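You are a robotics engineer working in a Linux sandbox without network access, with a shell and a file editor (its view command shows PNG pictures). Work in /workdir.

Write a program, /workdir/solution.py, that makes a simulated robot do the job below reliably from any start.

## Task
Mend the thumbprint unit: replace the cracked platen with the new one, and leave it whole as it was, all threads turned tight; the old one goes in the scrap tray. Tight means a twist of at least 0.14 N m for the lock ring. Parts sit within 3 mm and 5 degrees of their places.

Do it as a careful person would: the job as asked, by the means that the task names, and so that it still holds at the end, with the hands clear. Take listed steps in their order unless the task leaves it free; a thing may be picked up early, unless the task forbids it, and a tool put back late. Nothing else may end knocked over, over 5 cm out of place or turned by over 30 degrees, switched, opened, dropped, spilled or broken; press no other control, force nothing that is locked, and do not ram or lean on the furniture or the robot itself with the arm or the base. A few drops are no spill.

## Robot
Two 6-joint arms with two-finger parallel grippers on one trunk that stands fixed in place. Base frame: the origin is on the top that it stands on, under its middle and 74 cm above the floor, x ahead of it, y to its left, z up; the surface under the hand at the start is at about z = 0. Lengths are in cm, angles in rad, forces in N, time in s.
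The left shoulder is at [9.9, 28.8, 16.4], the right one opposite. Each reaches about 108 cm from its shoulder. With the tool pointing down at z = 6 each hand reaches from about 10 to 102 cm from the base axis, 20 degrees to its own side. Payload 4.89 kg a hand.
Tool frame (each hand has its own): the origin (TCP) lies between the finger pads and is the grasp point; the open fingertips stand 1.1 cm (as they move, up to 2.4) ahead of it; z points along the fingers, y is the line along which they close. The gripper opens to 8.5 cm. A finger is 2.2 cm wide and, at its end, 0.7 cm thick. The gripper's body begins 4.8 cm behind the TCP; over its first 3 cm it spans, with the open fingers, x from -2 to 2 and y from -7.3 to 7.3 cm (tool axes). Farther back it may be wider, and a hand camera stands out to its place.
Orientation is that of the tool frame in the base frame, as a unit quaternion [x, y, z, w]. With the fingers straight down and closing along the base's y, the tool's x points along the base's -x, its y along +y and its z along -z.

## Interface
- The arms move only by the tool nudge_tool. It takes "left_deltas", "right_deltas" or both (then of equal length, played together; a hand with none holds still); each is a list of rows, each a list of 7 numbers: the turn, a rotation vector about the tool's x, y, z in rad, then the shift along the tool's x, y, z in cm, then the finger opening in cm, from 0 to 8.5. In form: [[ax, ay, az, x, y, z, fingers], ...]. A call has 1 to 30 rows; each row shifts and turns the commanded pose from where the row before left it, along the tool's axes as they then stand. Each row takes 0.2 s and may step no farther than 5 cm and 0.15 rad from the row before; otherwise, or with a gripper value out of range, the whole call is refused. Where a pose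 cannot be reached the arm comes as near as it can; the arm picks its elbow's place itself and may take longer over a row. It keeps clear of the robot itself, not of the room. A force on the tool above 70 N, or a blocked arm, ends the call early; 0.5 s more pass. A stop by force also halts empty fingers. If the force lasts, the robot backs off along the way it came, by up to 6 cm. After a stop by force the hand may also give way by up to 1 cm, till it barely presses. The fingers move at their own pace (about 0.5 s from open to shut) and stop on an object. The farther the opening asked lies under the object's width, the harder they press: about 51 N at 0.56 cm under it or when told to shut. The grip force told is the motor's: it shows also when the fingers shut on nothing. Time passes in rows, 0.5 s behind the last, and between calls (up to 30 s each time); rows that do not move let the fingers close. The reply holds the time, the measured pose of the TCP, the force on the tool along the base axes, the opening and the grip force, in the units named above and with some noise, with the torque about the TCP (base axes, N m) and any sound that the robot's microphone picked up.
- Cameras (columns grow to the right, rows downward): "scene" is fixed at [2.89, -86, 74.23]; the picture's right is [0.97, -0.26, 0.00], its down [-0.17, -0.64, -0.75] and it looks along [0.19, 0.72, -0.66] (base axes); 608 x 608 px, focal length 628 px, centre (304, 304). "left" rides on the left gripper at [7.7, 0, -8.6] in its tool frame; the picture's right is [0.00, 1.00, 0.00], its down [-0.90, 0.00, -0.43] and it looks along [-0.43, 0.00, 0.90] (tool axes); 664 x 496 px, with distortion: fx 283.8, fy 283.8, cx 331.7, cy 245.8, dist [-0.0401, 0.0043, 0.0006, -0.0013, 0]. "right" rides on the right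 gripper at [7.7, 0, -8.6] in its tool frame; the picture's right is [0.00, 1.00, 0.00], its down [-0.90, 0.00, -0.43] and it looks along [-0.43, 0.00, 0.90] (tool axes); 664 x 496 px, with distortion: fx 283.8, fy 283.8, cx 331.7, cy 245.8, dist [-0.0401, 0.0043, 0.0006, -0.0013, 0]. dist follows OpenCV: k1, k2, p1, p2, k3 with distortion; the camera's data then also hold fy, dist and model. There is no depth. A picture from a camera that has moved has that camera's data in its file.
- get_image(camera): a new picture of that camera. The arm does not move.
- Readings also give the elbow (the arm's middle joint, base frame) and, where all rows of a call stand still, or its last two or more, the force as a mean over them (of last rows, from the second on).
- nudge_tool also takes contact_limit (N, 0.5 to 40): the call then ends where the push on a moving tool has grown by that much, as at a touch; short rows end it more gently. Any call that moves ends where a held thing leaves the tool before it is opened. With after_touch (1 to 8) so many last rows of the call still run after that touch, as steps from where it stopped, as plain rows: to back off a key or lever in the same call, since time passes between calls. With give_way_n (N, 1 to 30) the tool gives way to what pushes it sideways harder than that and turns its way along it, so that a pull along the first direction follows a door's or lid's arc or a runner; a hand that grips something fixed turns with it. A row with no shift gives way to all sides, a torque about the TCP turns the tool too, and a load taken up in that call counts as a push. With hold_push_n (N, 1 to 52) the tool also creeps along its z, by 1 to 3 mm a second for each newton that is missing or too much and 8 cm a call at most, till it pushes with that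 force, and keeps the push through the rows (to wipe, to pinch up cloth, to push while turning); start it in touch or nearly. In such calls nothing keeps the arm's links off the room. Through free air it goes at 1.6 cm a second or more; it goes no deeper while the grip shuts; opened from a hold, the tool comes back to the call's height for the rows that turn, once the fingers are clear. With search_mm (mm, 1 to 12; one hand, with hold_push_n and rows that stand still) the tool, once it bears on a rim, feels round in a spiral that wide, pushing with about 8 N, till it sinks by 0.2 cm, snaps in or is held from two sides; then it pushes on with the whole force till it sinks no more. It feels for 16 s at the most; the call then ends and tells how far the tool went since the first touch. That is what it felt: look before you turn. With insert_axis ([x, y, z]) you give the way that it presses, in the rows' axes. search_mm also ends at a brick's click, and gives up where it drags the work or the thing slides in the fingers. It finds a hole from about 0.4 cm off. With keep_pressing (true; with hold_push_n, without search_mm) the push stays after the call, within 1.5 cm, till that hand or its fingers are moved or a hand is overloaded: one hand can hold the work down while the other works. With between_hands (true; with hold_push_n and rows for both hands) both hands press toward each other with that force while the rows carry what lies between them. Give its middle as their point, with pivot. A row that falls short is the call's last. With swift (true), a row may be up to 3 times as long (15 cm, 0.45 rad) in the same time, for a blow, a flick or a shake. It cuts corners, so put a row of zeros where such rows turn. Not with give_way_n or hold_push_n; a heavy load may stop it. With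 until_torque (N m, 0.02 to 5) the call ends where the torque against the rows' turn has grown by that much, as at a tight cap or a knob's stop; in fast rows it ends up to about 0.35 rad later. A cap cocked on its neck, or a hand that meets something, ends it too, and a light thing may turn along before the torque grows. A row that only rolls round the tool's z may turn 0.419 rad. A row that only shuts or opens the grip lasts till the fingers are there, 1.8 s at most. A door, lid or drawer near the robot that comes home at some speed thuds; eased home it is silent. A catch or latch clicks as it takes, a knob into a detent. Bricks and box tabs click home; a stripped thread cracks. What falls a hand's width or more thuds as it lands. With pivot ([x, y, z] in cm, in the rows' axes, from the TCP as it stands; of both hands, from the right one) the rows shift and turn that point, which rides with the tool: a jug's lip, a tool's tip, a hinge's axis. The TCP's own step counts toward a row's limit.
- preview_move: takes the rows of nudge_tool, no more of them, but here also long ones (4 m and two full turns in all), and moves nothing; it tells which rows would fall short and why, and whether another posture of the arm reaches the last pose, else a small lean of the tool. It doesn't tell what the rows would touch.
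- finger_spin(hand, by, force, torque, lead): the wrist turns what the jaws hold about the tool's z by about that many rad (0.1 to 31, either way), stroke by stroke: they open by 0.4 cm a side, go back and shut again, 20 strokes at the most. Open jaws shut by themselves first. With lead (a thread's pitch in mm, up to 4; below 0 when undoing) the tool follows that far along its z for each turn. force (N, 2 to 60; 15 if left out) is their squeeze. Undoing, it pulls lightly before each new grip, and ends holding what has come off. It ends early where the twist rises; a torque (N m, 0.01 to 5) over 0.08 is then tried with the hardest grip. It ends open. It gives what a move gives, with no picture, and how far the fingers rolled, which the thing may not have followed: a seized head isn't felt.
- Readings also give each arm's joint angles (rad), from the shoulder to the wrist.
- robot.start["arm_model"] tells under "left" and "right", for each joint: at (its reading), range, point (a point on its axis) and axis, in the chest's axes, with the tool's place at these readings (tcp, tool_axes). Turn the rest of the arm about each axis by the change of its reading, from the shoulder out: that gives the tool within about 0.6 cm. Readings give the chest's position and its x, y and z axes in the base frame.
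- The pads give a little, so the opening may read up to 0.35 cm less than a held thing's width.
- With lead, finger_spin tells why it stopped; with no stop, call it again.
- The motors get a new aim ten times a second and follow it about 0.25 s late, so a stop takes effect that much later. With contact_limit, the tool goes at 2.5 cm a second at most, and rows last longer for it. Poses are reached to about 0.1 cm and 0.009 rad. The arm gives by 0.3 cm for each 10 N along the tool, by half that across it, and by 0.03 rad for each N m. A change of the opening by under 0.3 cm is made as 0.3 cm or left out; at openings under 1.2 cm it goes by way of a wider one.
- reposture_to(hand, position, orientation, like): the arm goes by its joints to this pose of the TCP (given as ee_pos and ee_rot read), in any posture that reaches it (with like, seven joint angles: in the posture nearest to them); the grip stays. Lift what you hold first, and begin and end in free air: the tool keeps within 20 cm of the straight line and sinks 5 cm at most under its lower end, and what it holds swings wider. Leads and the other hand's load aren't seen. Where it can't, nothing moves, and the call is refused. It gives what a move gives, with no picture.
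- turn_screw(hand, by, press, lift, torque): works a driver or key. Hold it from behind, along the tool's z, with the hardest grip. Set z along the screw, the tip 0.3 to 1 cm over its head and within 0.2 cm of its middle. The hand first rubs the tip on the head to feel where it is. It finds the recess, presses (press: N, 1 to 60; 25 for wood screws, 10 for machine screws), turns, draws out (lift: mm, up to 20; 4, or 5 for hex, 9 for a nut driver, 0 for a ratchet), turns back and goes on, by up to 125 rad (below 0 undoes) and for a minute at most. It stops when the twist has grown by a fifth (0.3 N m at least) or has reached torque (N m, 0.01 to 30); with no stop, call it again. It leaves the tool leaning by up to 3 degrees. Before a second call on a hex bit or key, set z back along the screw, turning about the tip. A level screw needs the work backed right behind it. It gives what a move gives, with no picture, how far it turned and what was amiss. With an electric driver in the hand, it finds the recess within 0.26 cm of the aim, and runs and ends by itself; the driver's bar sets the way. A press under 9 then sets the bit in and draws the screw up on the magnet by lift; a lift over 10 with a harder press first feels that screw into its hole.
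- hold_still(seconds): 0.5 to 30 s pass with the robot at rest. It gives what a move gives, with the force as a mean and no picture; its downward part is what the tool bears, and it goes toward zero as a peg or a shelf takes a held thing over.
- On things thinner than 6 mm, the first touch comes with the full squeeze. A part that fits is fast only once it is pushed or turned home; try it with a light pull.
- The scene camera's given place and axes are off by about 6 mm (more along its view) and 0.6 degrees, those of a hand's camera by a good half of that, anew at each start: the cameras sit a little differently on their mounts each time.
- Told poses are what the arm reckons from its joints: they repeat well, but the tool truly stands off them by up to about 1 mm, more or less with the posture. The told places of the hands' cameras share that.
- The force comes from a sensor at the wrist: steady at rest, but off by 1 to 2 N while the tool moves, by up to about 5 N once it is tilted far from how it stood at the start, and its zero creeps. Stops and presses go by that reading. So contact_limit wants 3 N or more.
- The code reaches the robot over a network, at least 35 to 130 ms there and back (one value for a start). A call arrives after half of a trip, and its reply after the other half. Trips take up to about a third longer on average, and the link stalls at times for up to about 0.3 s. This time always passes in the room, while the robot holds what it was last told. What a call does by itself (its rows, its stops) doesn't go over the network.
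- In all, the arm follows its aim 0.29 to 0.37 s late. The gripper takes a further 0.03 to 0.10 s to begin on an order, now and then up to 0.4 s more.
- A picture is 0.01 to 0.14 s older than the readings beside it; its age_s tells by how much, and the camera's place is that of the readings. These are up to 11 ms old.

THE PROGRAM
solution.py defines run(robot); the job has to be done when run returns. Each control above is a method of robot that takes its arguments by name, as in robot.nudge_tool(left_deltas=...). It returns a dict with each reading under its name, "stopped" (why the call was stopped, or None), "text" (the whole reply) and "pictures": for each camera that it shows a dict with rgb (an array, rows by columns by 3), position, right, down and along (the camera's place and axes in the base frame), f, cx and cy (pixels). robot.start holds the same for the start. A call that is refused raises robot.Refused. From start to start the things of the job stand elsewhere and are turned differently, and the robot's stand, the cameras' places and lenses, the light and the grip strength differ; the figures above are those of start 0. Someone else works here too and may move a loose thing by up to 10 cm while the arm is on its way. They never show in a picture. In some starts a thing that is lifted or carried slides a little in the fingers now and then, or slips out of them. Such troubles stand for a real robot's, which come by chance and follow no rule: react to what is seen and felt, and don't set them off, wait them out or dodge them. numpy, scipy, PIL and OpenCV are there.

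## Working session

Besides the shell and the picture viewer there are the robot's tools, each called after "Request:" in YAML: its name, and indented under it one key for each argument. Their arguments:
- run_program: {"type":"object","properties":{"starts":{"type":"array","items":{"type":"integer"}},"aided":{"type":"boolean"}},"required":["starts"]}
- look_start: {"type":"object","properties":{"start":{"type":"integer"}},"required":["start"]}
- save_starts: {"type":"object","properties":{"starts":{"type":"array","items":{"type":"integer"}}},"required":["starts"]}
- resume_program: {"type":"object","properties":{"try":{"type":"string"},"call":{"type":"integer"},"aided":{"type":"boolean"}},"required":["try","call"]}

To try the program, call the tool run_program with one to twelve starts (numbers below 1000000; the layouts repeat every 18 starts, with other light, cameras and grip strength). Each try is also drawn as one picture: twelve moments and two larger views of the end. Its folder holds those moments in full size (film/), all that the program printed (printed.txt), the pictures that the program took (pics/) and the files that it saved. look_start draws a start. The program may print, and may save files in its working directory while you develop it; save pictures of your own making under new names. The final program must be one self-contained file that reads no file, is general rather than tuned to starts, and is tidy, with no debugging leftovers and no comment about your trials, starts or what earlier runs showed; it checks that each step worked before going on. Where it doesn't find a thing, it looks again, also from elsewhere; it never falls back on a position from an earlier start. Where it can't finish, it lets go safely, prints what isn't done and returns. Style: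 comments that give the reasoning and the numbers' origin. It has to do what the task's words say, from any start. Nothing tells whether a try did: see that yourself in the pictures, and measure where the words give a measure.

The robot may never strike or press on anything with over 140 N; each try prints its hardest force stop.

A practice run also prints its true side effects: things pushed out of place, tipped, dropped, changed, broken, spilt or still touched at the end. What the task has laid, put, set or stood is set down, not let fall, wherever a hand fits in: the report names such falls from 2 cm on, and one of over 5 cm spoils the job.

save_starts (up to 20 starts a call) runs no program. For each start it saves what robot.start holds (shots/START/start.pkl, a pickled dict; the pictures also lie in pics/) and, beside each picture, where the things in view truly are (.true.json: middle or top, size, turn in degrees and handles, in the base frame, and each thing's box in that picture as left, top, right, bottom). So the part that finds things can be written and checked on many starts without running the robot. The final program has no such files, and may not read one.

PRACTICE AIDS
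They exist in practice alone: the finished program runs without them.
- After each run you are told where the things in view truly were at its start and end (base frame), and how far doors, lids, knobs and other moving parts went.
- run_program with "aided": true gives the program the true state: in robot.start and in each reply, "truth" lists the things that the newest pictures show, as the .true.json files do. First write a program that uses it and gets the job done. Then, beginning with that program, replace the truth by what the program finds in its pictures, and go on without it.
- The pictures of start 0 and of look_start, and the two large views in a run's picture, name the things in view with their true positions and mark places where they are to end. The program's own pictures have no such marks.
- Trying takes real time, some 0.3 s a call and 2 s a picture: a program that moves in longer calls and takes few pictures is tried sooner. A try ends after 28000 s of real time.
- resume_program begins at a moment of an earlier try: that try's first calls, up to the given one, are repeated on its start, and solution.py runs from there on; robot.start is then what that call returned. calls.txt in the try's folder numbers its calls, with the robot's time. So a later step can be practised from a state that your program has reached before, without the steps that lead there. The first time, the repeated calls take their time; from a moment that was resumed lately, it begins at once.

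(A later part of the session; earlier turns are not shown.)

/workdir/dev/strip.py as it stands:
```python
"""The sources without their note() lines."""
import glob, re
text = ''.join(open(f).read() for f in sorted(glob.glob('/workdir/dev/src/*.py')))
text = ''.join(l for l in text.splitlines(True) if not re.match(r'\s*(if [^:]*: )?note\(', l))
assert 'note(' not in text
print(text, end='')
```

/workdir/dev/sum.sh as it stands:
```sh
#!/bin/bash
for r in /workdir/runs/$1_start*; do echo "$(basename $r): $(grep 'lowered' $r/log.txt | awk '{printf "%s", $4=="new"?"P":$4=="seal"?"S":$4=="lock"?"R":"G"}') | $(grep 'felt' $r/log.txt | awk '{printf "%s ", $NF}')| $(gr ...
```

```bash
cd /workdir; dev/sum.sh 051 | cut -c1-200; echo; grep -n "TROUBLE" -B9 -A3 runs/051_start170/log.txt | cut -c1-170 | head -40; echo; sed -n '/STEP put in the finger/,$p' runs/051_start177/log.txt | cut -c1-200 | head -70
```

```text
051_start166: PSRRRG | -0.04 -0.07 -0.09 0.05 | -0.11 | 0.23 | pulls 8 | pop snap 
051_start167: PSRG | 0.06 0.02 -0.01 0.13 | -0.09 | 0.23 | pulls 7 | pop snap 
051_start168: PSRG | -0.02 -0.04 -0.07 0.07 | -0.08 | 0.23 | pulls 8 | pop snap 
051_start169: PSRG | 0.05 -0.0 -0.03 0.14 | -0.04 | 0.23 | pulls 13 | pop snap 
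051_start170: PSRG | 0.05 -0.03 -0.04 0.1 | -0.06 | 0.23 | pulls 8 | pop snap 
051_start171: PSRRRRRRG | 0.02 -0.01 -0.05 0.07 | -0.08 | 0.24 | pulls 9 | pop snap 
051_start172: PSRG | 0.03 -0.03 -0.07 0.09 | -0.26 | 0.23 | pulls 8 | pop snap 
051_start173: PSRG | 0.03 -0.02 -0.06 0.07 | -0.09 | 0.24 | pulls 11 | pop snap 
051_start174: PSRGGGGGGG | 0.04 -0.0 -0.03 0.48 | -0.03 | 0.25 | pulls 8 | pop snap 
051_start175: PSRG | 0.04 -0.0 -0.03 0.14 | -0.07 | 0.23 | pulls 8 | pop snap 
051_start176: PSRG | -0.01 -0.05 -0.12 0.07 | -0.1 | 0.23 | pulls 8 | pop snap 
051_start177: PSRRGGGG | -0.02 -0.06 -0.12 0.4 0.03 | 0.33 -0.13 | 0.23 | pulls 10 | pop snap 

90- 216.7 c174 pull 0.02 [ 0.6  -0.2  -0.4   0.03  0.07 -0.01]
91- 219.4 c176 chose 4 [28.  3. 17.] 1.57 0.79
92- 224.5 c179   v029 r [28.05  2.99 16.99] 1.57 unit17.3,-5.9,0.0/y-73 plat32.5,-3.1,0.0 seal28.1,4.3,14.1/t45 ring2.1,-14.0,0.0 guid25.1,-21.0,0.0/y-73 old28.1,4.8,13.1
93- 224.5 c179 held seal with the cracked platen [-0.01 -0.01  0.  ] 0.34
94- 238.4 c188 helper 2.75
95- 250.2 c192 STEP lay the cracked platen in the tray
96- 250.2 c193 chose 350 [39.   -9.96  2.33] 1.58 0.01
97- 255.1 c197   v030 r [38.92 -9.97  6.86] 1.57 unit17.3,-5.9,0.0/y-73 plat32.5,-3.1,0.0 ring2.1,-14.0,0.0 guid25.1,-21.0,0.0/y-73 old28.2,23.6,18.8/t90 tray27.0,19.0,0.
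98- 255.1 c197 held seal [-0.02  0.02  0.  ] 0.34
99: 257.0 c198 TROUBLE the seal did not come down on a free spot
100- 265.8 c203 chose 27 [17.34 -5.92 22.  ] 0.91 0.0
101- 270.1 c207   v031 r [17.37 -6.03 21.96] 0.91 unit17.3,-5.9,0.0/y-73 plat32.5,-3.1,0.0 seal17.4,-6.0,19.6/t1 ring2.1,-14.0,0.0 guid25.1,-21.0,0.0/y-73 old35.3,45.9,33
102- 270.1 c207 find unit [17.33 -5.93] 106.85 0.87
--
136- 368.7 c282 see unit [17.35 -5.91] 106.88 1.91 [0.97]
137- 386.2 c298 pressed [0.   0.01 0.45] [-0.3  -0.3   3.1  -0.02  0.05 -0.01]
138- 386.2 c298 felt new platen 0.05
139- 389.7 c302   v040 r [17.33 -5.9  13.01] -0.1 unit17.3,-5.9,0.0/y-73 plat17.3,-6.0,5.5 seal28.9,3.9,0.0 ring2.1,-14.0,0.0 guid25.1,-21.0,0.0/y-73 old26.8,19.3,0.2/t90
140- 389.7 c302 see new platen [17.29 -5.98] 110.95 1.7 [0.78, 0.79]
141- 389.7 c302 STEP put in the seal
142- 389.7 c303 chose 101 [28.92  3.88  2.52] -0.28 0.0
143- 393.7 c307   v041 r [28.92  3.89  4.77] -0.27 unit17.3,-5.9,0.0/y-73 plat17.3,-6.0,5.5 seal31.1,9.0,0.0 ring2.1,-14.0,0.0 guid25.1,-21.0,0.0/y-73 old26.8,19.3,0.2/t9
144- 393.7 c307 see seal [28.02  5.62] -38.47 0.09 [0.02, 0.09]
145: 393.7 c307 TROUBLE the seal is not where it was
146- 397.1 c309 chose 27 [17.35 -5.91 22.  ] 0.91 0.0
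147- 401.1 c313   v042 r [17.35 -5.88 22.05] 0.9 unit17.3,-5.9,0.0/y-73 plat17.3,-6.0,5.5 seal31.1,9.0,0.0 ring2.1,-14.0,0.0 guid25.1,-21.0,0.0/y-73 old26.8,19.3,0.2/t90 
148- 401.1 c313 find unit [17.33 -5.94] 106.85 0.89

 806.7 c627 STEP put in the finger guide
 806.7 c628 chose 26 [ 16.02 -15.01   3.4 ] -0.17 0.0
 810.8 c632   v062 r [ 16.03 -15.04   7.91] -0.17 unit22.4,0.3,0.0/y-10 plat22.4,0.3,5.5 seal22.4,0.3,7.3 ring22.4,0.3,5.6 guid16.1,-15.0,0.0/y-10 old32.0,25.2,-0.1/t90 tray32.0,24.0,0.0
 810.8 c632 see finger guide [ 16.01 -14.95] 169.95 1.84 [0.99]
 818.3 c636 closed finger guide 5.49 [ 0.4 -0.1 -0.4]
 818.3 c637   v063 r [ 16.   -14.95   3.39] -0.17 unit22.4,0.3,0.0/y-10 plat22.4,0.3,5.5 seal22.4,0.3,7.3 ring22.4,0.3,5.6 guid16.1,-15.0,0.0/y-10 old32.0,25.2,-0.1/t90 tray32.0,24.0,0.0
 818.3 c637 held finger guide [-0.01  0.01  0.  ] 0.01
 819.8 c638 pull 0.02 [ 0.6  -0.3  -0.5   0.05  0.06  0.  ]
 824.5 c640 chose 4 [22.27  0.41  8.39] -0.18 0.0
 827.7 c643   v064 r [22.32  0.43 13.56] -0.17 unit22.4,0.3,0.0/y-10 plat22.4,0.3,5.5 seal22.4,0.3,7.3 ring22.4,0.3,5.6 guid22.4,0.4,10.2/y-10 old32.0,25.2,-0.1/t90 tray32.0,24.0,0.0
 827.7 c643 held finger guide [-0. -0.  0.] 0.01
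 827.7 c643 see unit [22.1   0.47] 169.93 1.55 [0.74, 0.74]
 827.7 c643 line [-0.23  0.03 -1.07]
 831.3 c646   v065 r [22.11  0.44 12.5 ] -0.17 unit22.4,0.3,0.0/y-10 plat22.4,0.3,5.5 seal22.4,0.3,7.3 ring22.4,0.3,5.6 guid22.2,0.4,9.1/y-10 old32.0,25.2,-0.1/t90 tray32.0,24.0,0.0
 831.3 c646 held finger guide [-0.  0.  0.] 0.01
 831.3 c646 see unit [22.05  0.46] 169.73 1.45 [0.66, 0.62]
 831.3 c646 line [-0.08  0.01 -0.01]
 846.0 c658 pressed [0.   0.05 3.57] [-1.    2.    5.   -0.02 -0.09  0.02]
 846.0 c658 lowered finger guide [0. 0. 0.] [22.04  0.51  8.42]
 859.6 c670 pressed [-0.01  0.02  3.26] [ 0.3   1.    7.4   0.03 -0.19  0.02]
 859.6 c670 lowered finger guide [0.07 0.   0.  ] [22.13  0.47  8.11]
 898.2 c704 pressed [0.07 0.03 0.65] [ 3.9  -2.9  10.4  -0.44 -0.35 -0.03]
 898.2 c704 lowered finger guide [0.04 0.06 0.  ] [22.13  0.55  5.5 ]
 902.2 c708   v066 r [22.02  0.48 13.01] -0.18 unit22.4,0.3,0.0/y-10 plat22.4,0.3,5.5 seal22.3,0.3,7.3 ring22.4,0.3,5.6 guid22.2,0.5,5.5/y-10 old32.0,25.2,-0.1/t90 tray32.0,24.0,0.0
 902.2 c708 see unit [22.08  0.48] 169.93 1.47 [0.72, 0.71]
 917.8 c721 pressed [-0.01 -0.01  0.8 ] [-0.1   1.7   4.4   0.05  0.07  0.01]
 917.8 c721 felt finger guide 0.4
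 929.7 c732    STOP stopped in row 2 (right hand): the force on the tool passed its limit at 70 N (the readings are from after the stop); the commanded pose is now the measured one
 932.0 c733    STOP stopped in row 1 (right hand): the held thing left the tool; the commanded pose is now the measured one
 947.9 c745 pressed [-0.04 -0.03  0.93] [-1.6  -6.1  52.1  -0.56  0.18  0.  ]
 947.9 c745 home finger guide 0.33
 954.1 c749 TROUBLE the finger guide sits +3 mm off its place
 955.6 c751 chose 27 [22.08  0.48 22.  ] 0.91 0.0
 959.5 c755   v067 r [22.11  0.51 21.96] 0.91 unit22.4,0.3,0.0/y-10 plat22.4,0.3,5.5 seal22.4,0.3,7.3 ring22.4,0.3,5.6 guid22.2,0.6,5.5/t1/y-10 old32.0,25.2,-0.1/t90 tray32.0,24.0,0.0
 959.5 c755 find unit [21.67  0.65] 79.98 0.45
 959.5 c756 chose 27 [22.13  0.55 20.  ] -1.39 0.0
 965.7 c760   v068 r [22.11  0.53 19.94] -1.39 unit22.4,0.3,0.0/y-10 plat22.4,0.3,5.5 seal22.4,0.3,7.3 ring22.4,0.3,5.6 guid22.2,0.6,5.5/t1/y-10 old32.0,25.2,-0.1/t90 tray32.0,24.0,0.0
 965.7 c761 chose 27 [22.13  0.55 20.  ] 0.11 0.0
 970.4 c765   v069 r [22.13  0.54 20.02] 0.11 unit22.4,0.3,0.0/y-10 plat22.4,0.3,5.5 seal22.4,0.3,7.3 ring22.4,0.3,5.6 guid22.2,0.6,5.5/t1/y-10 old32.0,25.2,-0.1/t90 tray32.0,24.0,0.0
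 970.4 c766 chose 27 [22.13  0.55 20.  ] 1.71 0.0
 975.3 c770   v070 r [22.11  0.54 19.99] 1.71 unit22.4,0.3,0.0/y-10 plat22.4,0.3,5.5 seal22.4,0.3,7.3 ring22.4,0.3,5.6 guid22.2,0.6,5.5/t1/y-10 old32.0,25.2,-0.1/t90 tray32.0,24.0,0.0
 975.3 c771 chose 27 [22.13  0.55 20.  ] 3.21 0.0
 980.0 c775   v071 r [22.1   0.54 20.  ] 3.21 unit22.4,0.3,0.0/y-10 plat22.4,0.3,5.5 seal22.4,0.3,7.3 ring22.4,0.3,5.6 guid22.2,0.6,5.5/t1/y-10 old32.0,25.2,-0.1/t90 tray32.0,24.0,0.0
 980.0 c776 chose 27 [20.9   4.57 15.93] -1.38 0.0
 989.9 c781   v072 r [20.89  4.55 16.08] -1.38 unit22.4,0.3,0.0/y-10 plat22.4,0.3,5.5 seal22.4,0.3,7.3 ring22.4,0.3,5.6 guid22.2,0.6,5.5/t1/y-10 old32.0,25.2,-0.1/t90 tray32.0,24.0,0.0
 989.9 c782 chose 24 [17.7   0.16 15.93] 0.12 0.0
 994.5 c786   v073 r [17.73  0.22 15.94] 0.12 unit22.4,0.3,0.0/y-10 plat22.4,0.3,5.5 seal22.4,0.3,7.3 ring22.4,0.3,5.6 guid22.2,0.6,5.5/t1/y-10 old32.0,25.2,-0.1/t90 tray32.0,24.0,0.0
 994.5 c787 chose 27 [22.27 -3.31 15.93] 1.72 0.0
 999.5 c791   v074 r [22.26 -3.33 15.97] 1.72 unit22.4,0.3,0.0/y-10 plat22.4,0.3,5.5 seal22.4,0.3,7.3 ring22.4,0.3,5.6 guid22.2,0.6,5.5/t1/y-10 old32.0,25.2,-0.1/t90 tray32.0,24.0,0.0
 999.5 c792 chose 27 [25.66  0.97 15.93] 3.22 0.0
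1004.1 c796   v075 r [25.69  0.96 15.92] 3.22 unit22.4,0.3,0.0/y-10 plat22.4,0.3,5.5 seal22.4,0.3,7.3 ring22.4,0.3,5.6 guid22.2,0.6,5.5/t1/y-10 old32.0,25.2,-0.1/t90 tray32.0,24.0,0.0
1004.1 c796 measured finger guide [21.67  0.65  6.92] [22.11  0.72  5.49] 0.18 1.56
1004.1 c797 chose 27 [22.12  0.72  8.89] 2.96 0.0
1032.3 c800   v076 r [22.07  0.71 13.39] 2.96 unit22.4,0.3,0.0/y-10 plat22.4,0.3,5.5 seal22.4,0.3,7.3 ring22.4,0.3,5.6 guid22.2,0.6,5.5/t1/y-10 old32.0,25.2,-0.1/t90 tray32.0,24.0,0.0
1032.3 c800 see finger guide [22.12  0.67] 169.49 1.69 [0.96]
1043.1 c807 closed finger guide 5.49 [ 0.2 -0.4  0.3]
1043.1 c808   v077 r [22.15  0.68  8.88] 2.95 unit22.4,0.3,0.0/y-10 plat22.4,0.3,5.5 seal22.3,0.3,7.3 ring22.4,0.3,5.6 guid22.3,0.6,5.5/y-11 old32.0,25.2,-0.1/t90 tray32.0,24.0,0.0
1043.1 c808 held finger guide [ 0.06  0.02 -0.  ] -0.14
1044.8 c809 pull 0.02 [ 0.   -0.3   0.    0.05 -0.01 -0.02]
1047.6 c811 chose 4 [21.69  0.68  8.39] 1.4 0.0
1051.3 c814   v078 r [21.8   0.73 13.61] 1.4 unit22.4,0.3,0.0/y-10 plat22.4,0.3,5.5 seal22.3,0.3,7.3 ring22.4,0.3,5.6 guid21.9,0.6,10.2/y-100 old32.0,25.2,-0.1/t90 tray32.0,24.0,0.0
1051.3 c814 held finger guide [ 0.   -0.01 -0.  ] -0.14
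1051.3 c814 see unit [22.87  0.83] 79.8 1.17 [0.45, 0.69]
1051.3 c814 TROUBLE the unit is not where it was
1054.0 c816 chose 27 [21.67  0.65 22.  ] 0.92 0.0
1057.0 c820   v079 r [21.66  0.61 22.01] 0.92 unit22.4,0.3,0.0/y-10 plat22.4,0.3,5.5 seal22.3,0.3,7.3 ring22.4,0.3,5.6 guid21.7,0.5,18.6/t1/y-127 old32.0,25.2,-0.1/t90 tray32.0,24.0,0.0
1057.0 c820 find unit [22.25  0.43] 169.81 0.91
1057.0 c821 chose 4 [22.21  0.44  8.39] 2.97 0.0
1062.1 c824   v080 r [22.11  0.42 13.66] 2.97 unit22.4,0.3,0.0/y-10 plat22.4,0.3,5.5 seal22.3,0.3,7.3 ring22.4,0.3,5.6 guid22.2,0.4,9.8/y-10 old32.0,25.2,-0.1/t90 tray32.0,24.0,0.0
1062.1 c824 held finger guide [0.   0.01 0.5 ] -0.14
```

```bash
cd /workdir && grep -n "chose\| set \|TROUBLE\|STEP\|SOUND\|STOP" runs/051_start169/log.txt | awk '/ set |TROUBLE|STEP|SOUND|STOP/' | cut -c1-170 | head -60
```

```text
1:   0.0 c0 STEP find the things
6:  22.0 c12 STEP measure the unit
27:  61.5 c56 STEP take off the finger guide
35:  76.5 c70    SOUND heard pop [0.0, 0.3, -0.6] [-0.3, -0.4, 0.6]
40:  93.2 c78 set finger guide [ -7.02 -14.97  -0.03] -0.04
41:  96.3 c80 STEP undo the lock ring
82: 211.1 c161 set lock ring [18.98 -0.99  0.03] 0.03
83: 214.0 c163 STEP take the cracked platen out
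91: 226.0 c175    STOP stopped in row 8 (right hand): the held thing left the tool; the commanded pose is now the measured one
92: 227.9 c175 TROUBLE the seal with the cracked platen slipped out of the fingers
121: 304.9 c238    STOP stopped in row 10 (right hand): the held thing left the tool; the commanded pose is now the measured one
122: 307.5 c238 TROUBLE the seal with the cracked platen slipped out of the fingers
155: 400.1 c309 set seal with the cracked platen [ 26.04 -14.05   3.12] -0.07
332: 806.5 c656 set seal with the cracked platen [38.43 -5.32  1.61] -0.09
361: 897.6 c722 set seal with the cracked platen [ 25.07 -20.83  -0.03] -0.09
373: 947.9 c753 STEP lay the cracked platen in the tray
377: 959.8 c759 set seal [ 25.   -20.94   0.02] 0.02
382: 981.0 c773 set cracked platen [21.18 14.74  1.99] 0.6
386: 991.2 c781 STEP set the seal aside
387: 991.2 c781 STEP put in the new platen
414:1056.5 c837 STEP put in the seal
439:1145.2 c914 STEP put in the lock ring
498:1427.1 c1138 STEP put in the finger guide
521:1532.3 c1229    SOUND heard snap [-2.1, 1.5, 24.4] [-0.8, 0.3, 0.4]
524:1541.0 c1236    STOP stopped in row 6 (right hand): the held thing left the tool; the commanded pose is now the measured one
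```

```bash
cd /workdir && ls && ls dev dev/src && wc -l dev/src/*.py && cat dev/build.sh && ls runs | tail -20
```

```text
dev
pics
runs
shots
solution.py
start0
dev:
build.sh
builds
cov.py
debug.py
e1.py
e2.py
e3.py
e4.py
e5.py
e6.py
e7.py
final_037.py
final_050.py
geo.py
inj.py
inj2.py
inj3.py
lg.sh
lib.py
lib2.py
mont.py
mounts.pkl
old
pm.py
spy_lift.py
src
strip.py
sum.sh
t1.py
t10.py
t11.py
t12.py
t13.py
t14.py
t15.py
t16.py
t17.py
t18.py
t2.py
t3.py
t4.py
t5.py
t6.py
t7.py
t8.py
t9.py
vis0.py
vt.py
x1.py
x2.py
x3.py
x4.py

dev/src:
a_head.py
b_geo.py
c_hand.py
d_bench.py
e_handling.py
f_job.py
   22 dev/src/a_head.py
  525 dev/src/b_geo.py
  273 dev/src/c_hand.py
  245 dev/src/d_bench.py
  266 dev/src/e_handling.py
  272 dev/src/f_job.py
 1603 total
#!/bin/bash
cd /workdir
if [ "$1" = final ]; then python3 dev/strip.py > solution.py; else cat dev/src/*.py dev/debug.py $1 > solution.py; fi
mkdir -p dev/builds; n=$(ls runs | tail -1 | cut -c1-3); cp solution.py dev/builds/$(printf %03d $((10#$n + 1))).py
python3 -c "import ast;ast.parse(open('solution.py').read())" && wc -l solution.py
050_start217
050_start218
050_start219
050_start220
050_start221
050_start222
050_start223
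050_start224
051_start166
051_start167
051_start168
051_start169
051_start170
051_start171
051_start172
051_start173
051_start174
051_start175
051_start176
051_start177
```

```bash
cd /workdir && cat dev/src/a_head.py dev/src/b_geo.py
```

```text
"""Replace the cracked platen of the thumbprint unit.

The unit is a stack: a square finger guide pushed on over a brass lock ring, which is screwed on over
a rubber seal, which clings to the glass of the platen, which lies loose in the neck. One hand takes
the stack apart and builds it again round the new platen. The other pulls the cracked platen out of
the seal and lays it in the tray.

The fits leave about half a millimetre, far less than the hand cameras' mounts are known to. So the
working hand first finds its camera's true mount from views all round the unit. From then on each
thing is placed by fitting its outline to the edges in a picture, right before it is touched.

Units are cm, rad, N and N m. A pose is a 4 x 4 matrix in the base frame.
"""
from collections import namedtuple
from contextlib import suppress
from functools import partial
from itertools import combinations, islice, product

import cv2
import numpy as np
from scipy.spatial.transform import Rotation


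# ---------------------------------------------------------------------------------------------------
# Poses

X, Y, Z = np.eye(3)


def pose_of(place=(0, 0, 0), turn=(0, 0, 0)):
    """The pose at a place, turned by a rotation vector."""
    pose = np.eye(4)
    pose[:3, :3] = Rotation.from_rotvec(np.array(turn, float)).as_matrix()
    pose[:3, 3] = place
    return pose


def moved(pose, points):
    """Points of a frame, in the frame that its pose is given in."""
    return np.asarray(points, float) @ pose[:3, :3].T + pose[:3, 3]


def shifted(pose, by):
    return pose_of(by) @ pose


def apart(first, second):
    """The level distance between places."""
    return np.linalg.norm((first - second)[..., :2], axis=-1)


def yaw_of(pose):
    return np.arctan2(pose[1, 0], pose[0, 0])


def lean_of(pose):
    """The angle between a pose's z and the vertical."""
    return np.arccos(np.clip(pose[2, 2], -1, 1))


def wrapped(angle, period=2 * np.pi):
    return (angle + period / 2) % period - period / 2


def grid(half, step, first=X, second=Y):
    """The shifts of a square raster in the plane of two directions."""
    run = np.arange(-round(half / step), round(half / step) + 1) * step
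    return (run[:, None, None] * first + run[None, :, None] * second).reshape(-1, 3)


# ---------------------------------------------------------------------------------------------------
# The things. Each is a list of convex shapes, stacked about the middle of its foot. The
# sizes were measured in close pictures, and between the fingers.

# cue: the step in red, green and blue on entering the outline. With ANY any step counts; so it does
#   with None, which also says that the shape is not of the thing's colour.
# solid: whether the shape hides those behind it; a rim drawn on a face does not.
Shape = namedtuple('Shape', 'points cue solid', defaults=(None, True))

DARK, BLUE, GREEN = (-0.4, -0.65, -0.65), (-0.7, -0.15, 0.7), (-0.8, 0.55, 0.25)
BRASS, ORANGE, RED, ANY = (0.5, 0.3, -0.8), (0.7, -0.25, -0.65), (0.5, -0.6, -0.6), (0, 0, 0)


def drum(diameter, *heights):
    """Points on level circles at these heights."""
    around = np.linspace(0, 2 * np.pi, 72, endpoint=False)
    return np.array([[diameter / 2 * np.cos(a), diameter / 2 * np.sin(a), z] for z in heights for a in around])


def block(length, width, low, high, rounding=0.0):
    """Points that span a box, whose edges may be rounded."""
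    corners = np.array([[a * (length / 2 - rounding), b * (width / 2 - rounding), z]
                        for a in (-1, 1) for b in (-1, 1) for z in (low + rounding, high - rounding)])
    if not rounding:
        return corners
    ball = np.concatenate([drum(2 * np.cos(a), np.sin(a))[::6] for a in np.linspace(-np.pi / 2, np.pi / 2, 7)])
    return (corners[:, None] + rounding * ball).reshape(-1, 3)


def raised(shapes, by):
    return [shape._replace(points=shape.points + by * Z) for shape in shapes]


def rim(diameter, z):
    return Shape(drum(diameter, z), solid=False)


def platen_shapes(cue, bare=1.8):
    """A glass, bare from that height up, on a metal foot, which mirrors its surroundings and so has no colour."""
    return [Shape(np.r_[drum(2.17, bare, 3.08), drum(1.98, 3.18)], cue), Shape(drum(2.78, 0, 1.8))]


class Thing:
    """What is known of a thing beforehand.

    colour: a test on a pixel's log(green / red), log(blue / green) and log brightness against the table.
    period: the turn after which it looks the same (0: it is round).
    grip: the height over its foot of the spot that the fingers aim at; their tips go 0.6 cm past it.
    seat: its foot's height in the unit.
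    """

    def __init__(self, name, shapes, colour, period=0.0, grip=0.0, seat=0.0):
        self.name, self.shapes, self.colour = name, shapes, colour
        self.period, self.grip, self.seat = period, grip, seat
        self.points = np.concatenate([shape.points for shape in shapes])
        self.width, _, self.height = np.ptp(self.points, axis=0)
        self.middle = self.height / 2 * Z
        self.radius = np.linalg.norm(self.points[:, :2], axis=1).max()
        self.opening = self.width + 1.7  # the open fingers pass it with 8 mm to spare
        # As an obstacle it is a raster of columns, given by their tops.
        self.tops = np.concatenate([grid(0.5, 0.125) * np.ptp(shape.points, axis=0) + shape.points[:, 2].max() * Z
                                    for shape in shapes if shape.solid])


UNIT = Thing('unit', [Shape(block(8.04, 8.04, 1.33, 5.04, 0.46), BLUE), Shape(block(13, 12, 0, 1.47, 0.3), DARK)],
             lambda green, blue, light: (green + blue > 0.33) & (blue > 0.14), np.pi)
TRAY = Thing('scrap tray', [Shape(block(13, 10, 0, 2.8, 0.3), RED)],
             lambda green, blue, light: (green < -0.5) & (blue > -0.45), np.pi)
GUIDE = Thing('finger guide',
              [rim(2.73, 3.85), Shape(block(5.5, 5.5, 0, 3.85), DARK), Shape(block(4.92, 4.92, 0, 0), solid=False)],
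              lambda green, blue, light: (light < -0.3) & (abs(green + 0.1) < 0.22) & (abs(blue) < 0.3),
              np.pi / 2, grip=1.6, seat=5.0)
RING = Thing('lock ring', [rim(2.35, 2.85), Shape(drum(4.38, 0, 2.85), BRASS), rim(3.55, 0)],
             lambda green, blue, light: (green > -0.6) & (blue < -0.45), grip=1.35, seat=5.6)
# The fingertips stop just above the seal's foot, so that it can be set on the table.
SEAL = Thing('seal', [rim(2.29, 0.8), Shape(drum(3.4, 0, 0.8), ORANGE)],
             lambda green, blue, light: (green < -0.5) & (blue < -0.4), grip=0.72, seat=7.3)
# A platen is held by its metal foot, with the fingertips just above the 0.8 cm that sink into the neck.
NEW = Thing('new platen', [*platen_shapes(GREEN), rim(2.78, 1.8)],
            lambda green, blue, light: (green > 0.33) & (blue < -0.13), grip=1.6, seat=5.5)
OLD = Thing('cracked platen', platen_shapes(ANY),
            lambda green, blue, light: (abs(green + 0.1) < 0.17) & (abs(blue + 0.45) < 0.25), grip=1.6, seat=5.5)
# The seal clings to the glass, so it brings the cracked platen along.
PAIR = Thing('seal with the cracked platen', [*platen_shapes(None, 2.6), *raised(SEAL.shapes[1:], 1.8)],
             SEAL.colour, grip=2.3, seat=5.5)
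WHOLE = Thing('unit', raised(GUIDE.shapes[1:2], GUIDE.seat) + UNIT.shapes, UNIT.colour, np.pi)
STACK = block(5.6, 5.6, 5, 9)  # the room on the unit that its parts may fill


# ---------------------------------------------------------------------------------------------------
# Pictures

# The hand camera's nominal pose in the tool frame, as the robot's readings give it.
CAMERA = pose_of((7.68, 0, -8.56), -np.radians(25.47) * Y) @ pose_of(turn=np.pi / 2 * Z)


def tip_ahead(opening):
    """How far the fingertips stand ahead of the TCP; they swing forward as they close."""
    return np.interp(opening, [0, 3.0, 4.4, 5.5, 8.5], [2.41, 2.39, 2.23, 2.04, 1.12])


def white_balance(rgb):
    """The gains that take a camera's colour cast out, judged by the table, which fills most of the upper half.

    Without a cast, the table's red and blue are 0.88 and 0.95 of its green.
    """
    small = cv2.resize(rgb[:250].astype(np.float32) + 1, None, fx=0.2, fy=0.2, interpolation=cv2.INTER_AREA)
    return [0.88, 1, 0.95] / np.median(small / small[..., 1:2], axis=(0, 1))


class View:
    """A hand camera's picture, with the tool's pose and the camera's corrections (gains, mount) that go with it."""

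    def __init__(self, picture, tcp, opening, gains, mount):
        self.rgb = cv2.GaussianBlur((picture['rgb'] * gains).astype(np.float32), (0, 0), 0.7)
        self.focal = np.array([picture['f'], picture['fy']])
        self.centre = np.array([picture['cx'], picture['cy']])
        self.lens = np.array(picture['dist'], float)
        self.opening = opening
        red, green, blue = np.log(cv2.GaussianBlur(self.rgb, (0, 0), 1.0) + 6).transpose(2, 0, 1)
        self.tints = green - red, blue - green, green - np.median(green[:250])  # the upper half is mostly table
        # The picture's axes have more digits than the tool's quaternion, but its place wanders by
        # over a millimetre against the TCP's, and it is by the TCP that the arm is steered.
        axes = Rotation.from_matrix(np.array([picture['right'], picture['down'], picture['along']]).T)
        self.tool = pose_of(tcp, axes.as_rotvec()) @ pose_of(turn=Rotation.from_matrix(CAMERA[:3, :3].T).as_rotvec())
        self.set_mount(mount)

    def set_mount(self, mount):
        """Place the camera; a mount is its shift and its rotation vector off the nominal pose."""
        self.camera = self.tool @ CAMERA @ pose_of(mount[:3], mount[3:])

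    def project(self, points):
        """The pixels at which points of the base frame are seen."""
        seen = (points - self.camera[:3, 3]) @ self.camera[:3, :3]
        x, y = (seen[..., k] / np.maximum(seen[..., 2], 0.5) for k in (0, 1))
        r = np.minimum(x * x + y * y, 4.0)  # beyond the picture's corners the lens formula folds back
        k1, k2, p1, p2, k3 = self.lens
        bent = np.stack([x * k + 2 * p1 * x * y + p2 * (r + 2 * x * x),
                         y * k + 2 * p2 * x * y + p1 * (r + 2 * y * y)], -1)
        return bent * self.focal + self.centre

    def at_height(self, pixels, z):
        """Where the rays through these pixels come down to the height z."""
        flat = (np.reshape(pixels, (-1, 1, 2)) - self.centre) / self.focal
        flat = cv2.undistortPoints(flat, np.eye(3), self.lens)[:, 0]
        rays = np.c_[flat, np.ones(len(flat))] @ self.camera[:3, :3].T
        return self.camera[:3, 3] + rays * ((z - self.camera[2, 3]) / np.minimum(rays[:, 2:], -0.05))

    def cover(self, mask, points, margin=3):
        """Mark in a mask, and return it with, what a point cloud spans and a margin (px) round that."""
        hull = cv2.convexHull(np.round(self.project(points)).astype(np.int32))
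        cv2.fillConvexPoly(mask, hull, 1)
        if margin:
            cv2.polylines(mask, [hull], True, 1, 2 * margin)
        return mask

    def hidden(self, *clouds):
        """A mask of the picture's border, the gripper, and what these point clouds span."""
        mask = np.ones(self.rgb.shape[:2], np.uint8)
        mask[4:-4, 4:-4] = 0
        half, tip = self.opening / 2, tip_ahead(self.opening)
        pad = [[x, y, z] for x in (-1.15, 1.15) for y in (half, half + 0.8) for z in (tip, tip - 4)]
        link = [[x, half + y, tip - 1.6] for x in (-1.2, 1.2) for y in (0.7, 1.4)]
        link += [[x, y, z] for x in (-2, 2) for y, z in ((half + 0.2, tip - 4.2), (half + 3.5, tip - 4.2), (7.5, -5.5))]
        for side in ([1, 1, 1], [1, -1, 1]):
            self.cover(mask, moved(self.tool, np.multiply(pad, side)))
            self.cover(mask, moved(self.tool, np.multiply(link, side)))
        self.cover(mask, moved(self.tool, block(4, 15, -7, -5.2)))
        for cloud in clouds:
            self.cover(mask, cloud, 5)
        return mask

    def bare_table(self):
        """Where the picture shows the teal table top, or a glare so wide and even that only it can be."""
        green, blue, light = self.tints
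        teal = (green > 0.025) & (green < 0.33) & (blue > -0.2) & (blue < 0.1) & (light > -0.7)
        glare = cv2.erode(self.rgb[..., 1], np.ones((15, 15))) > 215
        return cv2.morphologyEx((teal | glare).astype(np.uint8), cv2.MORPH_OPEN, np.ones((9, 9))) > 0


def lookup(image, pixels):
    """The image's nearest values; pixels outside take those of its border."""
    pixels = np.clip(np.round(pixels).astype(int), 0, [image.shape[1] - 1, image.shape[0] - 1])
    return image[pixels[..., 1], pixels[..., 0]]


# ---------------------------------------------------------------------------------------------------
# Fitting outlines to edges

def nearest_first(view, shapes, pose):
    """Stacked shapes in the order in which they hide each other; a rim comes before the face that bears it."""
    eye = (view.camera[:3, 3] - pose[:3, 3]) @ pose[:3, 2]

    def distance(shape):
        return round(max(shape.points[:, 2].min() - eye, eye - shape.points[:, 2].max(), 0), 3)

    return sorted(shapes, key=lambda shape: (distance(shape), shape.solid))


def outline(view, shapes, pose, mask):
    """Points every 3 px along the visible outlines: their places on the thing, outward normals and cues."""
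    mask = mask.copy()
    found = []
    for shape in nearest_first(view, shapes, pose):
        cloud = moved(pose, shape.points)
        pixels = view.project(cloud)
        first = cv2.convexHull(pixels.astype(np.float32), returnPoints=False)[:, 0]
        second = np.roll(first, -1)
        sides = pixels[second] - pixels[first]
        lengths = np.linalg.norm(sides, axis=1) + 1e-9
        ends = np.cumsum(lengths)
        along = np.arange(1.5, min(ends[-1], 3000), 3.0)
        k = np.searchsorted(ends, along)
        rest = ((ends[k] - along) / lengths[k])[:, None]
        points = shape.points[first[k]] * rest + shape.points[second[k]] * (1 - rest)
        normals = np.c_[sides[k, 1], -sides[k, 0]] / lengths[k, None]
        cues = np.tile(shape.cue or ANY, (len(k), 1))
        found.append(np.c_[points, normals, cues][lookup(mask, view.project(moved(pose, points))) == 0])
        if shape.solid:
            view.cover(mask, cloud)
    return np.split(np.concatenate(found), [3, 5], axis=1)


def contrast(steps, cues):
    """How strong colour steps (..., point, rgb) are in the sense of each point's cue."""
    return np.where(cues.any(axis=1), (steps * cues).sum(-1), 0.7 * np.linalg.norm(steps, axis=-1))


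def nearest_edges(view, pixels, normals, cues, reach):
    """For each outline point the best edge within reach (px) across it, and a weight for its strength."""
    run = np.arange(-reach - 1.5, reach + 1.6, 0.5)
    across = pixels + run[:, None, None] * normals
    profile = np.mean([cv2.remap(view.rgb, (across + side * normals[:, ::-1] * [-1, 1]).astype(np.float32), None,
                                 cv2.INTER_LINEAR) for side in (-1.2, 0, 1.2)], axis=0)
    strength = contrast(profile[:-2] - profile[2:], cues)
    before, here, after = strength[:-2], strength[1:-1], strength[2:]
    peaks = np.where((here >= before) & (here > after), here, 0)
    best = np.argmax(peaks * np.exp(-0.5 * (run[2:-2, None] / reach) ** 2), axis=0), np.arange(len(pixels))
    bend = np.minimum(before[best] - 2 * here[best] + after[best], -1e-6)
    offset = run[2:-2][best[0]] + 0.25 * np.clip((before[best] - after[best]) / bend, -1, 1)
    # Grain makes steps of up to 2 grey levels a pixel; from 6 on an edge is beyond doubt.
    return pixels + offset[:, None] * normals, np.clip((peaks[best] - 2) / 4, 0, 1)


def coarse(views, masks, shapes, poses, shifts):
    """Each of these poses at the shift where its outline lies on the most edge; the best come first."""
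    scores = np.zeros((len(poses), len(shifts)))
    for view, mask in zip(views, masks):
        slopes = np.stack(np.gradient(cv2.GaussianBlur(view.rgb, (0, 0), 1.2), axis=(1, 0)), axis=2)
        slopes[mask > 0] = 0
        for pose, score in zip(poses, scores):
            found = outline(view, shapes, pose, mask)
            points, normals, cues = (part[::len(part) * len(views) // 250 + 1] for part in found)
            if len(points) >= 10:
                pixels = view.project(moved(pose, points) + shifts[:, None])
                steps = np.einsum('spac,pa->spc', lookup(slopes, pixels), -normals)
                # The root and the cap keep a few strong edges from outweighing a whole faint outline.
                score += np.sqrt(np.clip(contrast(steps, cues) - 1, 0, 12)).mean(axis=1)
    return [shifted(poses[k], shifts[scores[k].argmax()]) for k in np.argsort(-scores.max(axis=1))]


def fit(views, masks, shapes, pose, spread=(1, 1, 0, 0, 0, 0.1), about=None, mount=None, reaches=(5, 3, 2, 1.5)):
    """Move a pose till its outline lies on the edges in all these views.

    spread says how far it may plausibly shift along and turn about the axes of the frame about (0: not
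    at all); left out, they let it slide on the table. With a mount, that is corrected too, in place.
    Returns the pose and the share of the outline that has an edge within a pixel.
    """
    about = pose_of(pose[:3, 3]) if about is None else about
    within = np.linalg.inv(about) @ pose
    # The mounts are told to be off by a good 3 mm and 0.3 degrees.
    spread = np.r_[spread, [0.4] * 3 + [0.006] * 3 if mount is not None else []]
    free = np.flatnonzero(spread)
    change = np.zeros(len(spread))

    def posed(change):
        if mount is not None:
            for view in views:
                view.set_mount(mount + change[6:])
        return about @ pose_of(change[:3], change[3:6]) @ within

    def misses(change):
        now = posed(change)
        return np.concatenate([((view.project(moved(now, points)) - edges) * normals).sum(axis=1)
                               for view, points, normals, edges, _ in pairs])

    for reach in reaches:
        now, pairs = posed(change), []
        for view, mask in zip(views, masks):
            points, normals, cues = outline(view, shapes, now, mask)
            if len(points) >= 10:
                pairs.append((view, points, normals,
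                              *nearest_edges(view, view.project(moved(now, points)), normals, cues, reach)))
        if not pairs:
            return pose, 0.0
        sure = np.concatenate([pair[-1] for pair in pairs])
        for _ in range(4):  # Gauss-Newton steps in units of the spread, with stray edges weighted down
            miss = misses(change)
            slope = np.stack([(misses(change + 1e-3 * spread * np.eye(len(spread))[k]) - miss) * 1e3 for k in free], 1)
            weight = sure / (1 + (miss / max(0.4, reach / 3)) ** 2)
            change[free] -= spread[free] * np.linalg.solve(slope.T @ (slope * weight[:, None]) + np.eye(len(free)),
                                                           slope.T @ (miss * weight) + change[free] / spread[free])
    share = np.mean((np.abs(misses(change)) < 1.0) & (sure > 0.25))
    pose = posed(change)
    if mount is not None:
        mount += change[6:]
    return pose, share


# ---------------------------------------------------------------------------------------------------
# Finding things

def patches(view, thing, mask):
    """The middles and the sizes (px) of the picture's patches of a thing's colour."""
    found = (thing.colour(*view.tints) & (mask == 0)).astype(np.uint8)
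    found = cv2.morphologyEx(found, cv2.MORPH_OPEN, np.ones((2, 2)))
    _, _, stats, centres = cv2.connectedComponentsWithStats(cv2.morphologyEx(found, cv2.MORPH_CLOSE, np.ones((9, 9))))
    return zip(centres[1:], np.sqrt(stats[1:, cv2.CC_STAT_AREA]))


def likeness(view, thing, pose, mask):
    """How well the thing's colour fills its coloured shapes and keeps out of their surroundings (0 to 1)."""
    covered, expected = np.zeros_like(mask), np.zeros(mask.shape, bool)
    for shape in nearest_first(view, thing.shapes, pose):
        before = covered.copy()
        if shape.solid:
            view.cover(covered, moved(pose, shape.points), 0)
        if shape.cue and (shape.cue != DARK or thing is GUIDE):
            expected |= covered > before
    near = view.cover(covered, moved(pose, thing.points), 10) > mask
    found = thing.colour(*view.tints)
    return (found & expected)[near].sum() / max((found | expected)[near].sum(), 30)


def merit(views, masks, thing, pose, share):
    """A fit's worth, from 0 to 2: edges alone are fooled by a neighbour's, and colour alone is too blurred."""
    return share + np.mean([likeness(view, thing, pose, mask) for view, mask in zip(views, masks)])


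def sightings(view, thing, mask):
    """The poses at which this picture shows the thing standing on the table, each with its share of edge."""
    found = []
    for centre, size in patches(view, thing, mask):
        middle = view.at_height(centre, 0.6 * thing.height)[0]
        distance = np.linalg.norm(middle - view.camera[:3, 3])
        pixel = distance / view.focal[0]
        if distance > 75 or not 0.22 * thing.width < size * pixel < 1.8 * thing.width:
            continue
        poses = [pose_of(middle * [1, 1, 0], yaw * Z) for yaw in np.arange(0, thing.period or 0.1, np.pi / 24)]
        shifts = grid(0.5 + 0.2 * thing.width, max(2.5 * pixel, 0.03 * thing.width))
        guess = coarse([view], [mask], thing.shapes, poses, shifts)[0]
        # Till the camera's mount is known, things may seem to stand half a centimetre too high or low.
        pose, share = fit([view], [mask], thing.shapes, guess, (1, 1, 0.4, 0, 0, 0.1))
        # The leaflet has pictures of all the parts; the real ones have table round them.
        inner, outer = (view.cover(mask.copy(), moved(pose, thing.points), margin) for margin in (8, 24))
        around = outer > inner
        on_table = view.bare_table()[around].sum() > 0.2 * around.sum()
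        if on_table and share > 0.45 and likeness(view, thing, pose, mask) > 0.25:
            found.append((share, shifted(pose, -pose[2, 3] * Z)))
    return sorted(found, key=lambda sighting: -sighting[0])


def agreed(found):
    """The best of the sightings that another view bears out, in a list that is empty if there is none.

    A picture of a thing on the leaflet seems to stand elsewhere from each viewpoint.
    """
    support = [0.1 * own + sum(share for share, other in found if np.linalg.norm((other - pose)[:3, 3]) < 2)
               for own, pose in found]
    return [found[np.argmax(support)][1]] if found and max(support) > 1.25 else []  # one alone has 1.1 at most


def alike(thing, pose, to):
    """Of the poses in which a thing looks like this, the one that is turned most like another."""
    turn = pose[:3, :3].T @ to[:3, :3]
    spin = np.arctan2(turn[1, 0] - turn[0, 1], turn[0, 0] + turn[1, 1])
    return pose @ pose_of(turn=(spin - wrapped(spin, thing.period) if thing.period else spin) * Z)


def crossings(views, masks, thing):
    """The places, at whatever height, where rays to patches of a thing's colour meet; the surest first."""
    rays = [(view.camera[:3, 3], view.at_height(centre, 0)[0] - view.camera[:3, 3], size / view.focal[0])
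            for view, mask in zip(views, masks) for centre, size in patches(view, thing, mask) if size > 4]
    points = []
    for (here, way, size), (there, other, other_size) in combinations(rays, 2):
        if np.linalg.norm(there - here) > 5:
            far = np.linalg.lstsq(np.c_[way, -other], there - here, rcond=None)[0]
            ends = np.array([here + far[0] * way, there + far[1] * other])
            sizes = far * [size * np.linalg.norm(way), other_size * np.linalg.norm(other)] / thing.width
            meet = np.linalg.norm(ends[0] - ends[1]) < 1.2 and -1 < ends[0, 2] < 12
            if meet and 0.25 < sizes.min() and sizes.max() < 1.5:
                points.append(ends.mean(axis=0))
    points = np.reshape(points, (-1, 3))
    while len(points):
        near = np.linalg.norm(points[:, None] - points, axis=2) < 2.5
        group = near[near.sum(axis=1).argmax()]
        yield np.median(points[group], axis=0)
        points = points[~group]


def tumbled(views, masks, thing, place):
    """The pose of a part that lies anyhow, its coloured shape near a place; returns it with its merit."""
    middle = next(shape.points.mean(axis=0) for shape in thing.shapes if shape.cue)
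    tilts = np.linspace(0, np.pi, 9)[:5 if thing is SEAL else None]  # the seal is the same either way up
    poses = [pose_of(place, heading * Z) @ pose_of(turn=tilt * Y) @ pose_of(-middle, spin * Z)
             for tilt in tilts for heading in np.linspace(0, 2 * np.pi, int(1 + 19 * np.sin(tilt)), endpoint=False)
             for spin in np.arange(0, thing.period or 0.1, 0.27)]
    shifts = (grid(1.0, 0.2)[:, None] + np.linspace(-1, 1, 9)[:, None] * Z).reshape(-1, 3)

    def refined(guess):
        pose, share = fit(views, masks, thing.shapes, guess, (0.5, 0.5, 0.5, 0.2, 0.2, 0.2),
                          pose_of(moved(guess, middle)), reaches=(6, 4, 2.5, 1.5))
        sunk = max(0, -0.3 - moved(pose, thing.points)[:, 2].min())  # nothing lies in the table
        return pose, merit(views, masks, thing, pose, share) - 0.5 * sunk

    best = max(map(refined, coarse(views, masks, thing.shapes, poses, shifts)[:10]), key=lambda one: one[1])
    if thing is SEAL:
        return best
    # The coloured shape, which leads the search, looks much the same from either end.
    return max(best, refined(best[0] @ pose_of(2 * middle, np.pi * X)), key=lambda one: one[1])


def in_fingers(view, thing, pose, carried):
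    """The pose of a held part that was last known at this one.

    One picture hardly tells a shift along its line of sight. But a part that has just been taken is at
    a known height in the fingers, and one that has been carried can only have slid down, or turned.
    """
    views, masks, twist = [view], [view.hidden()], 0.02 * bool(thing.period)
    pads = shifted(view.tool, moved(pose, thing.grip * Z) - view.tool[:3, 3])
    refit = partial(fit, views, masks, thing.shapes, about=pads)
    stayed = refit(pose, (0.3, 0.1, 0, 0, 0, twist))
    if not carried:
        return stayed[0]
    along = np.arange(-0.3, 2, 0.05)[:, None] * pads[:3, 2]
    found = [stayed, refit(coarse(views, masks, thing.shapes, [pose], along)[0], (0, 0.1, 0.5, 0, 0, twist))]
    poses = [pads @ pose_of(turn=tilt * Y) @ np.linalg.inv(pads) @ pose for tilt in np.arange(-0.4, 0.41, 0.1)]
    for guess in coarse(views, masks, thing.shapes, poses, grid(1.0, 0.1, pads[:3, 0], pads[:3, 2]) - 0.9 * Z)[:4]:
        found.append(refit(guess, (0.5, 0.1, 0.5, 0, 0.2, twist)))

    def worth(one):
        shift, turn = moved(one[0], thing.grip * Z) - pads[:3, 3], lean_of(np.linalg.inv(pose) @ one[0])
        aside = min(np.linalg.norm(np.cross(shift, down)) for down in (Z, pads[:3, 2]))
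        # A glint on the glass can gain a wrong fit 0.2 in merit; so much is taken off for 2 mm aside.
        doubt = 0.05 * (one is not stayed) + aside + 0.4 * max(shift[2], 0) + 0.3 * turn
        return merit(views, masks, thing, *one) - doubt

    return max(found, key=worth)[0]


class Table:
    """A map in cells of 1 cm: where bare table has been seen, and where only something else."""

    CELLS = np.stack([*np.meshgrid(np.arange(-15.0, 70), np.arange(-60.0, 61), indexing='ij'), np.zeros((85, 121))], -1)

    def __init__(self):
        self.seen = np.zeros(self.CELLS.shape[:2], bool)
        self.bare = self.seen.copy()

    def add(self, view):
        # One ray that reaches the table proves a cell bare, whatever hides it from other sides.
        pixels = view.project(self.CELLS)
        seen = (lookup(view.hidden(), pixels) == 0) & ((self.CELLS - view.camera[:3, 3]) @ view.camera[:3, 2] > 5)
        self.seen |= seen
        self.bare |= seen & lookup(view.bare_table(), pixels)

    def shun(self, place):
        """Keep a place that has given trouble from being used again."""
        self.bare[apart(self.CELLS, place) < 1.2] = False

    def strange(self, known):
        """The cells taken by anything 3 cm wide that is none of the known (place, radius) things."""
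        taken = self.seen & ~self.bare
        for place, radius in known:
            taken &= apart(self.CELLS, place) > radius
        return cv2.morphologyEx(taken.astype(np.uint8), cv2.MORPH_OPEN, np.ones((3, 3))) > 0
```

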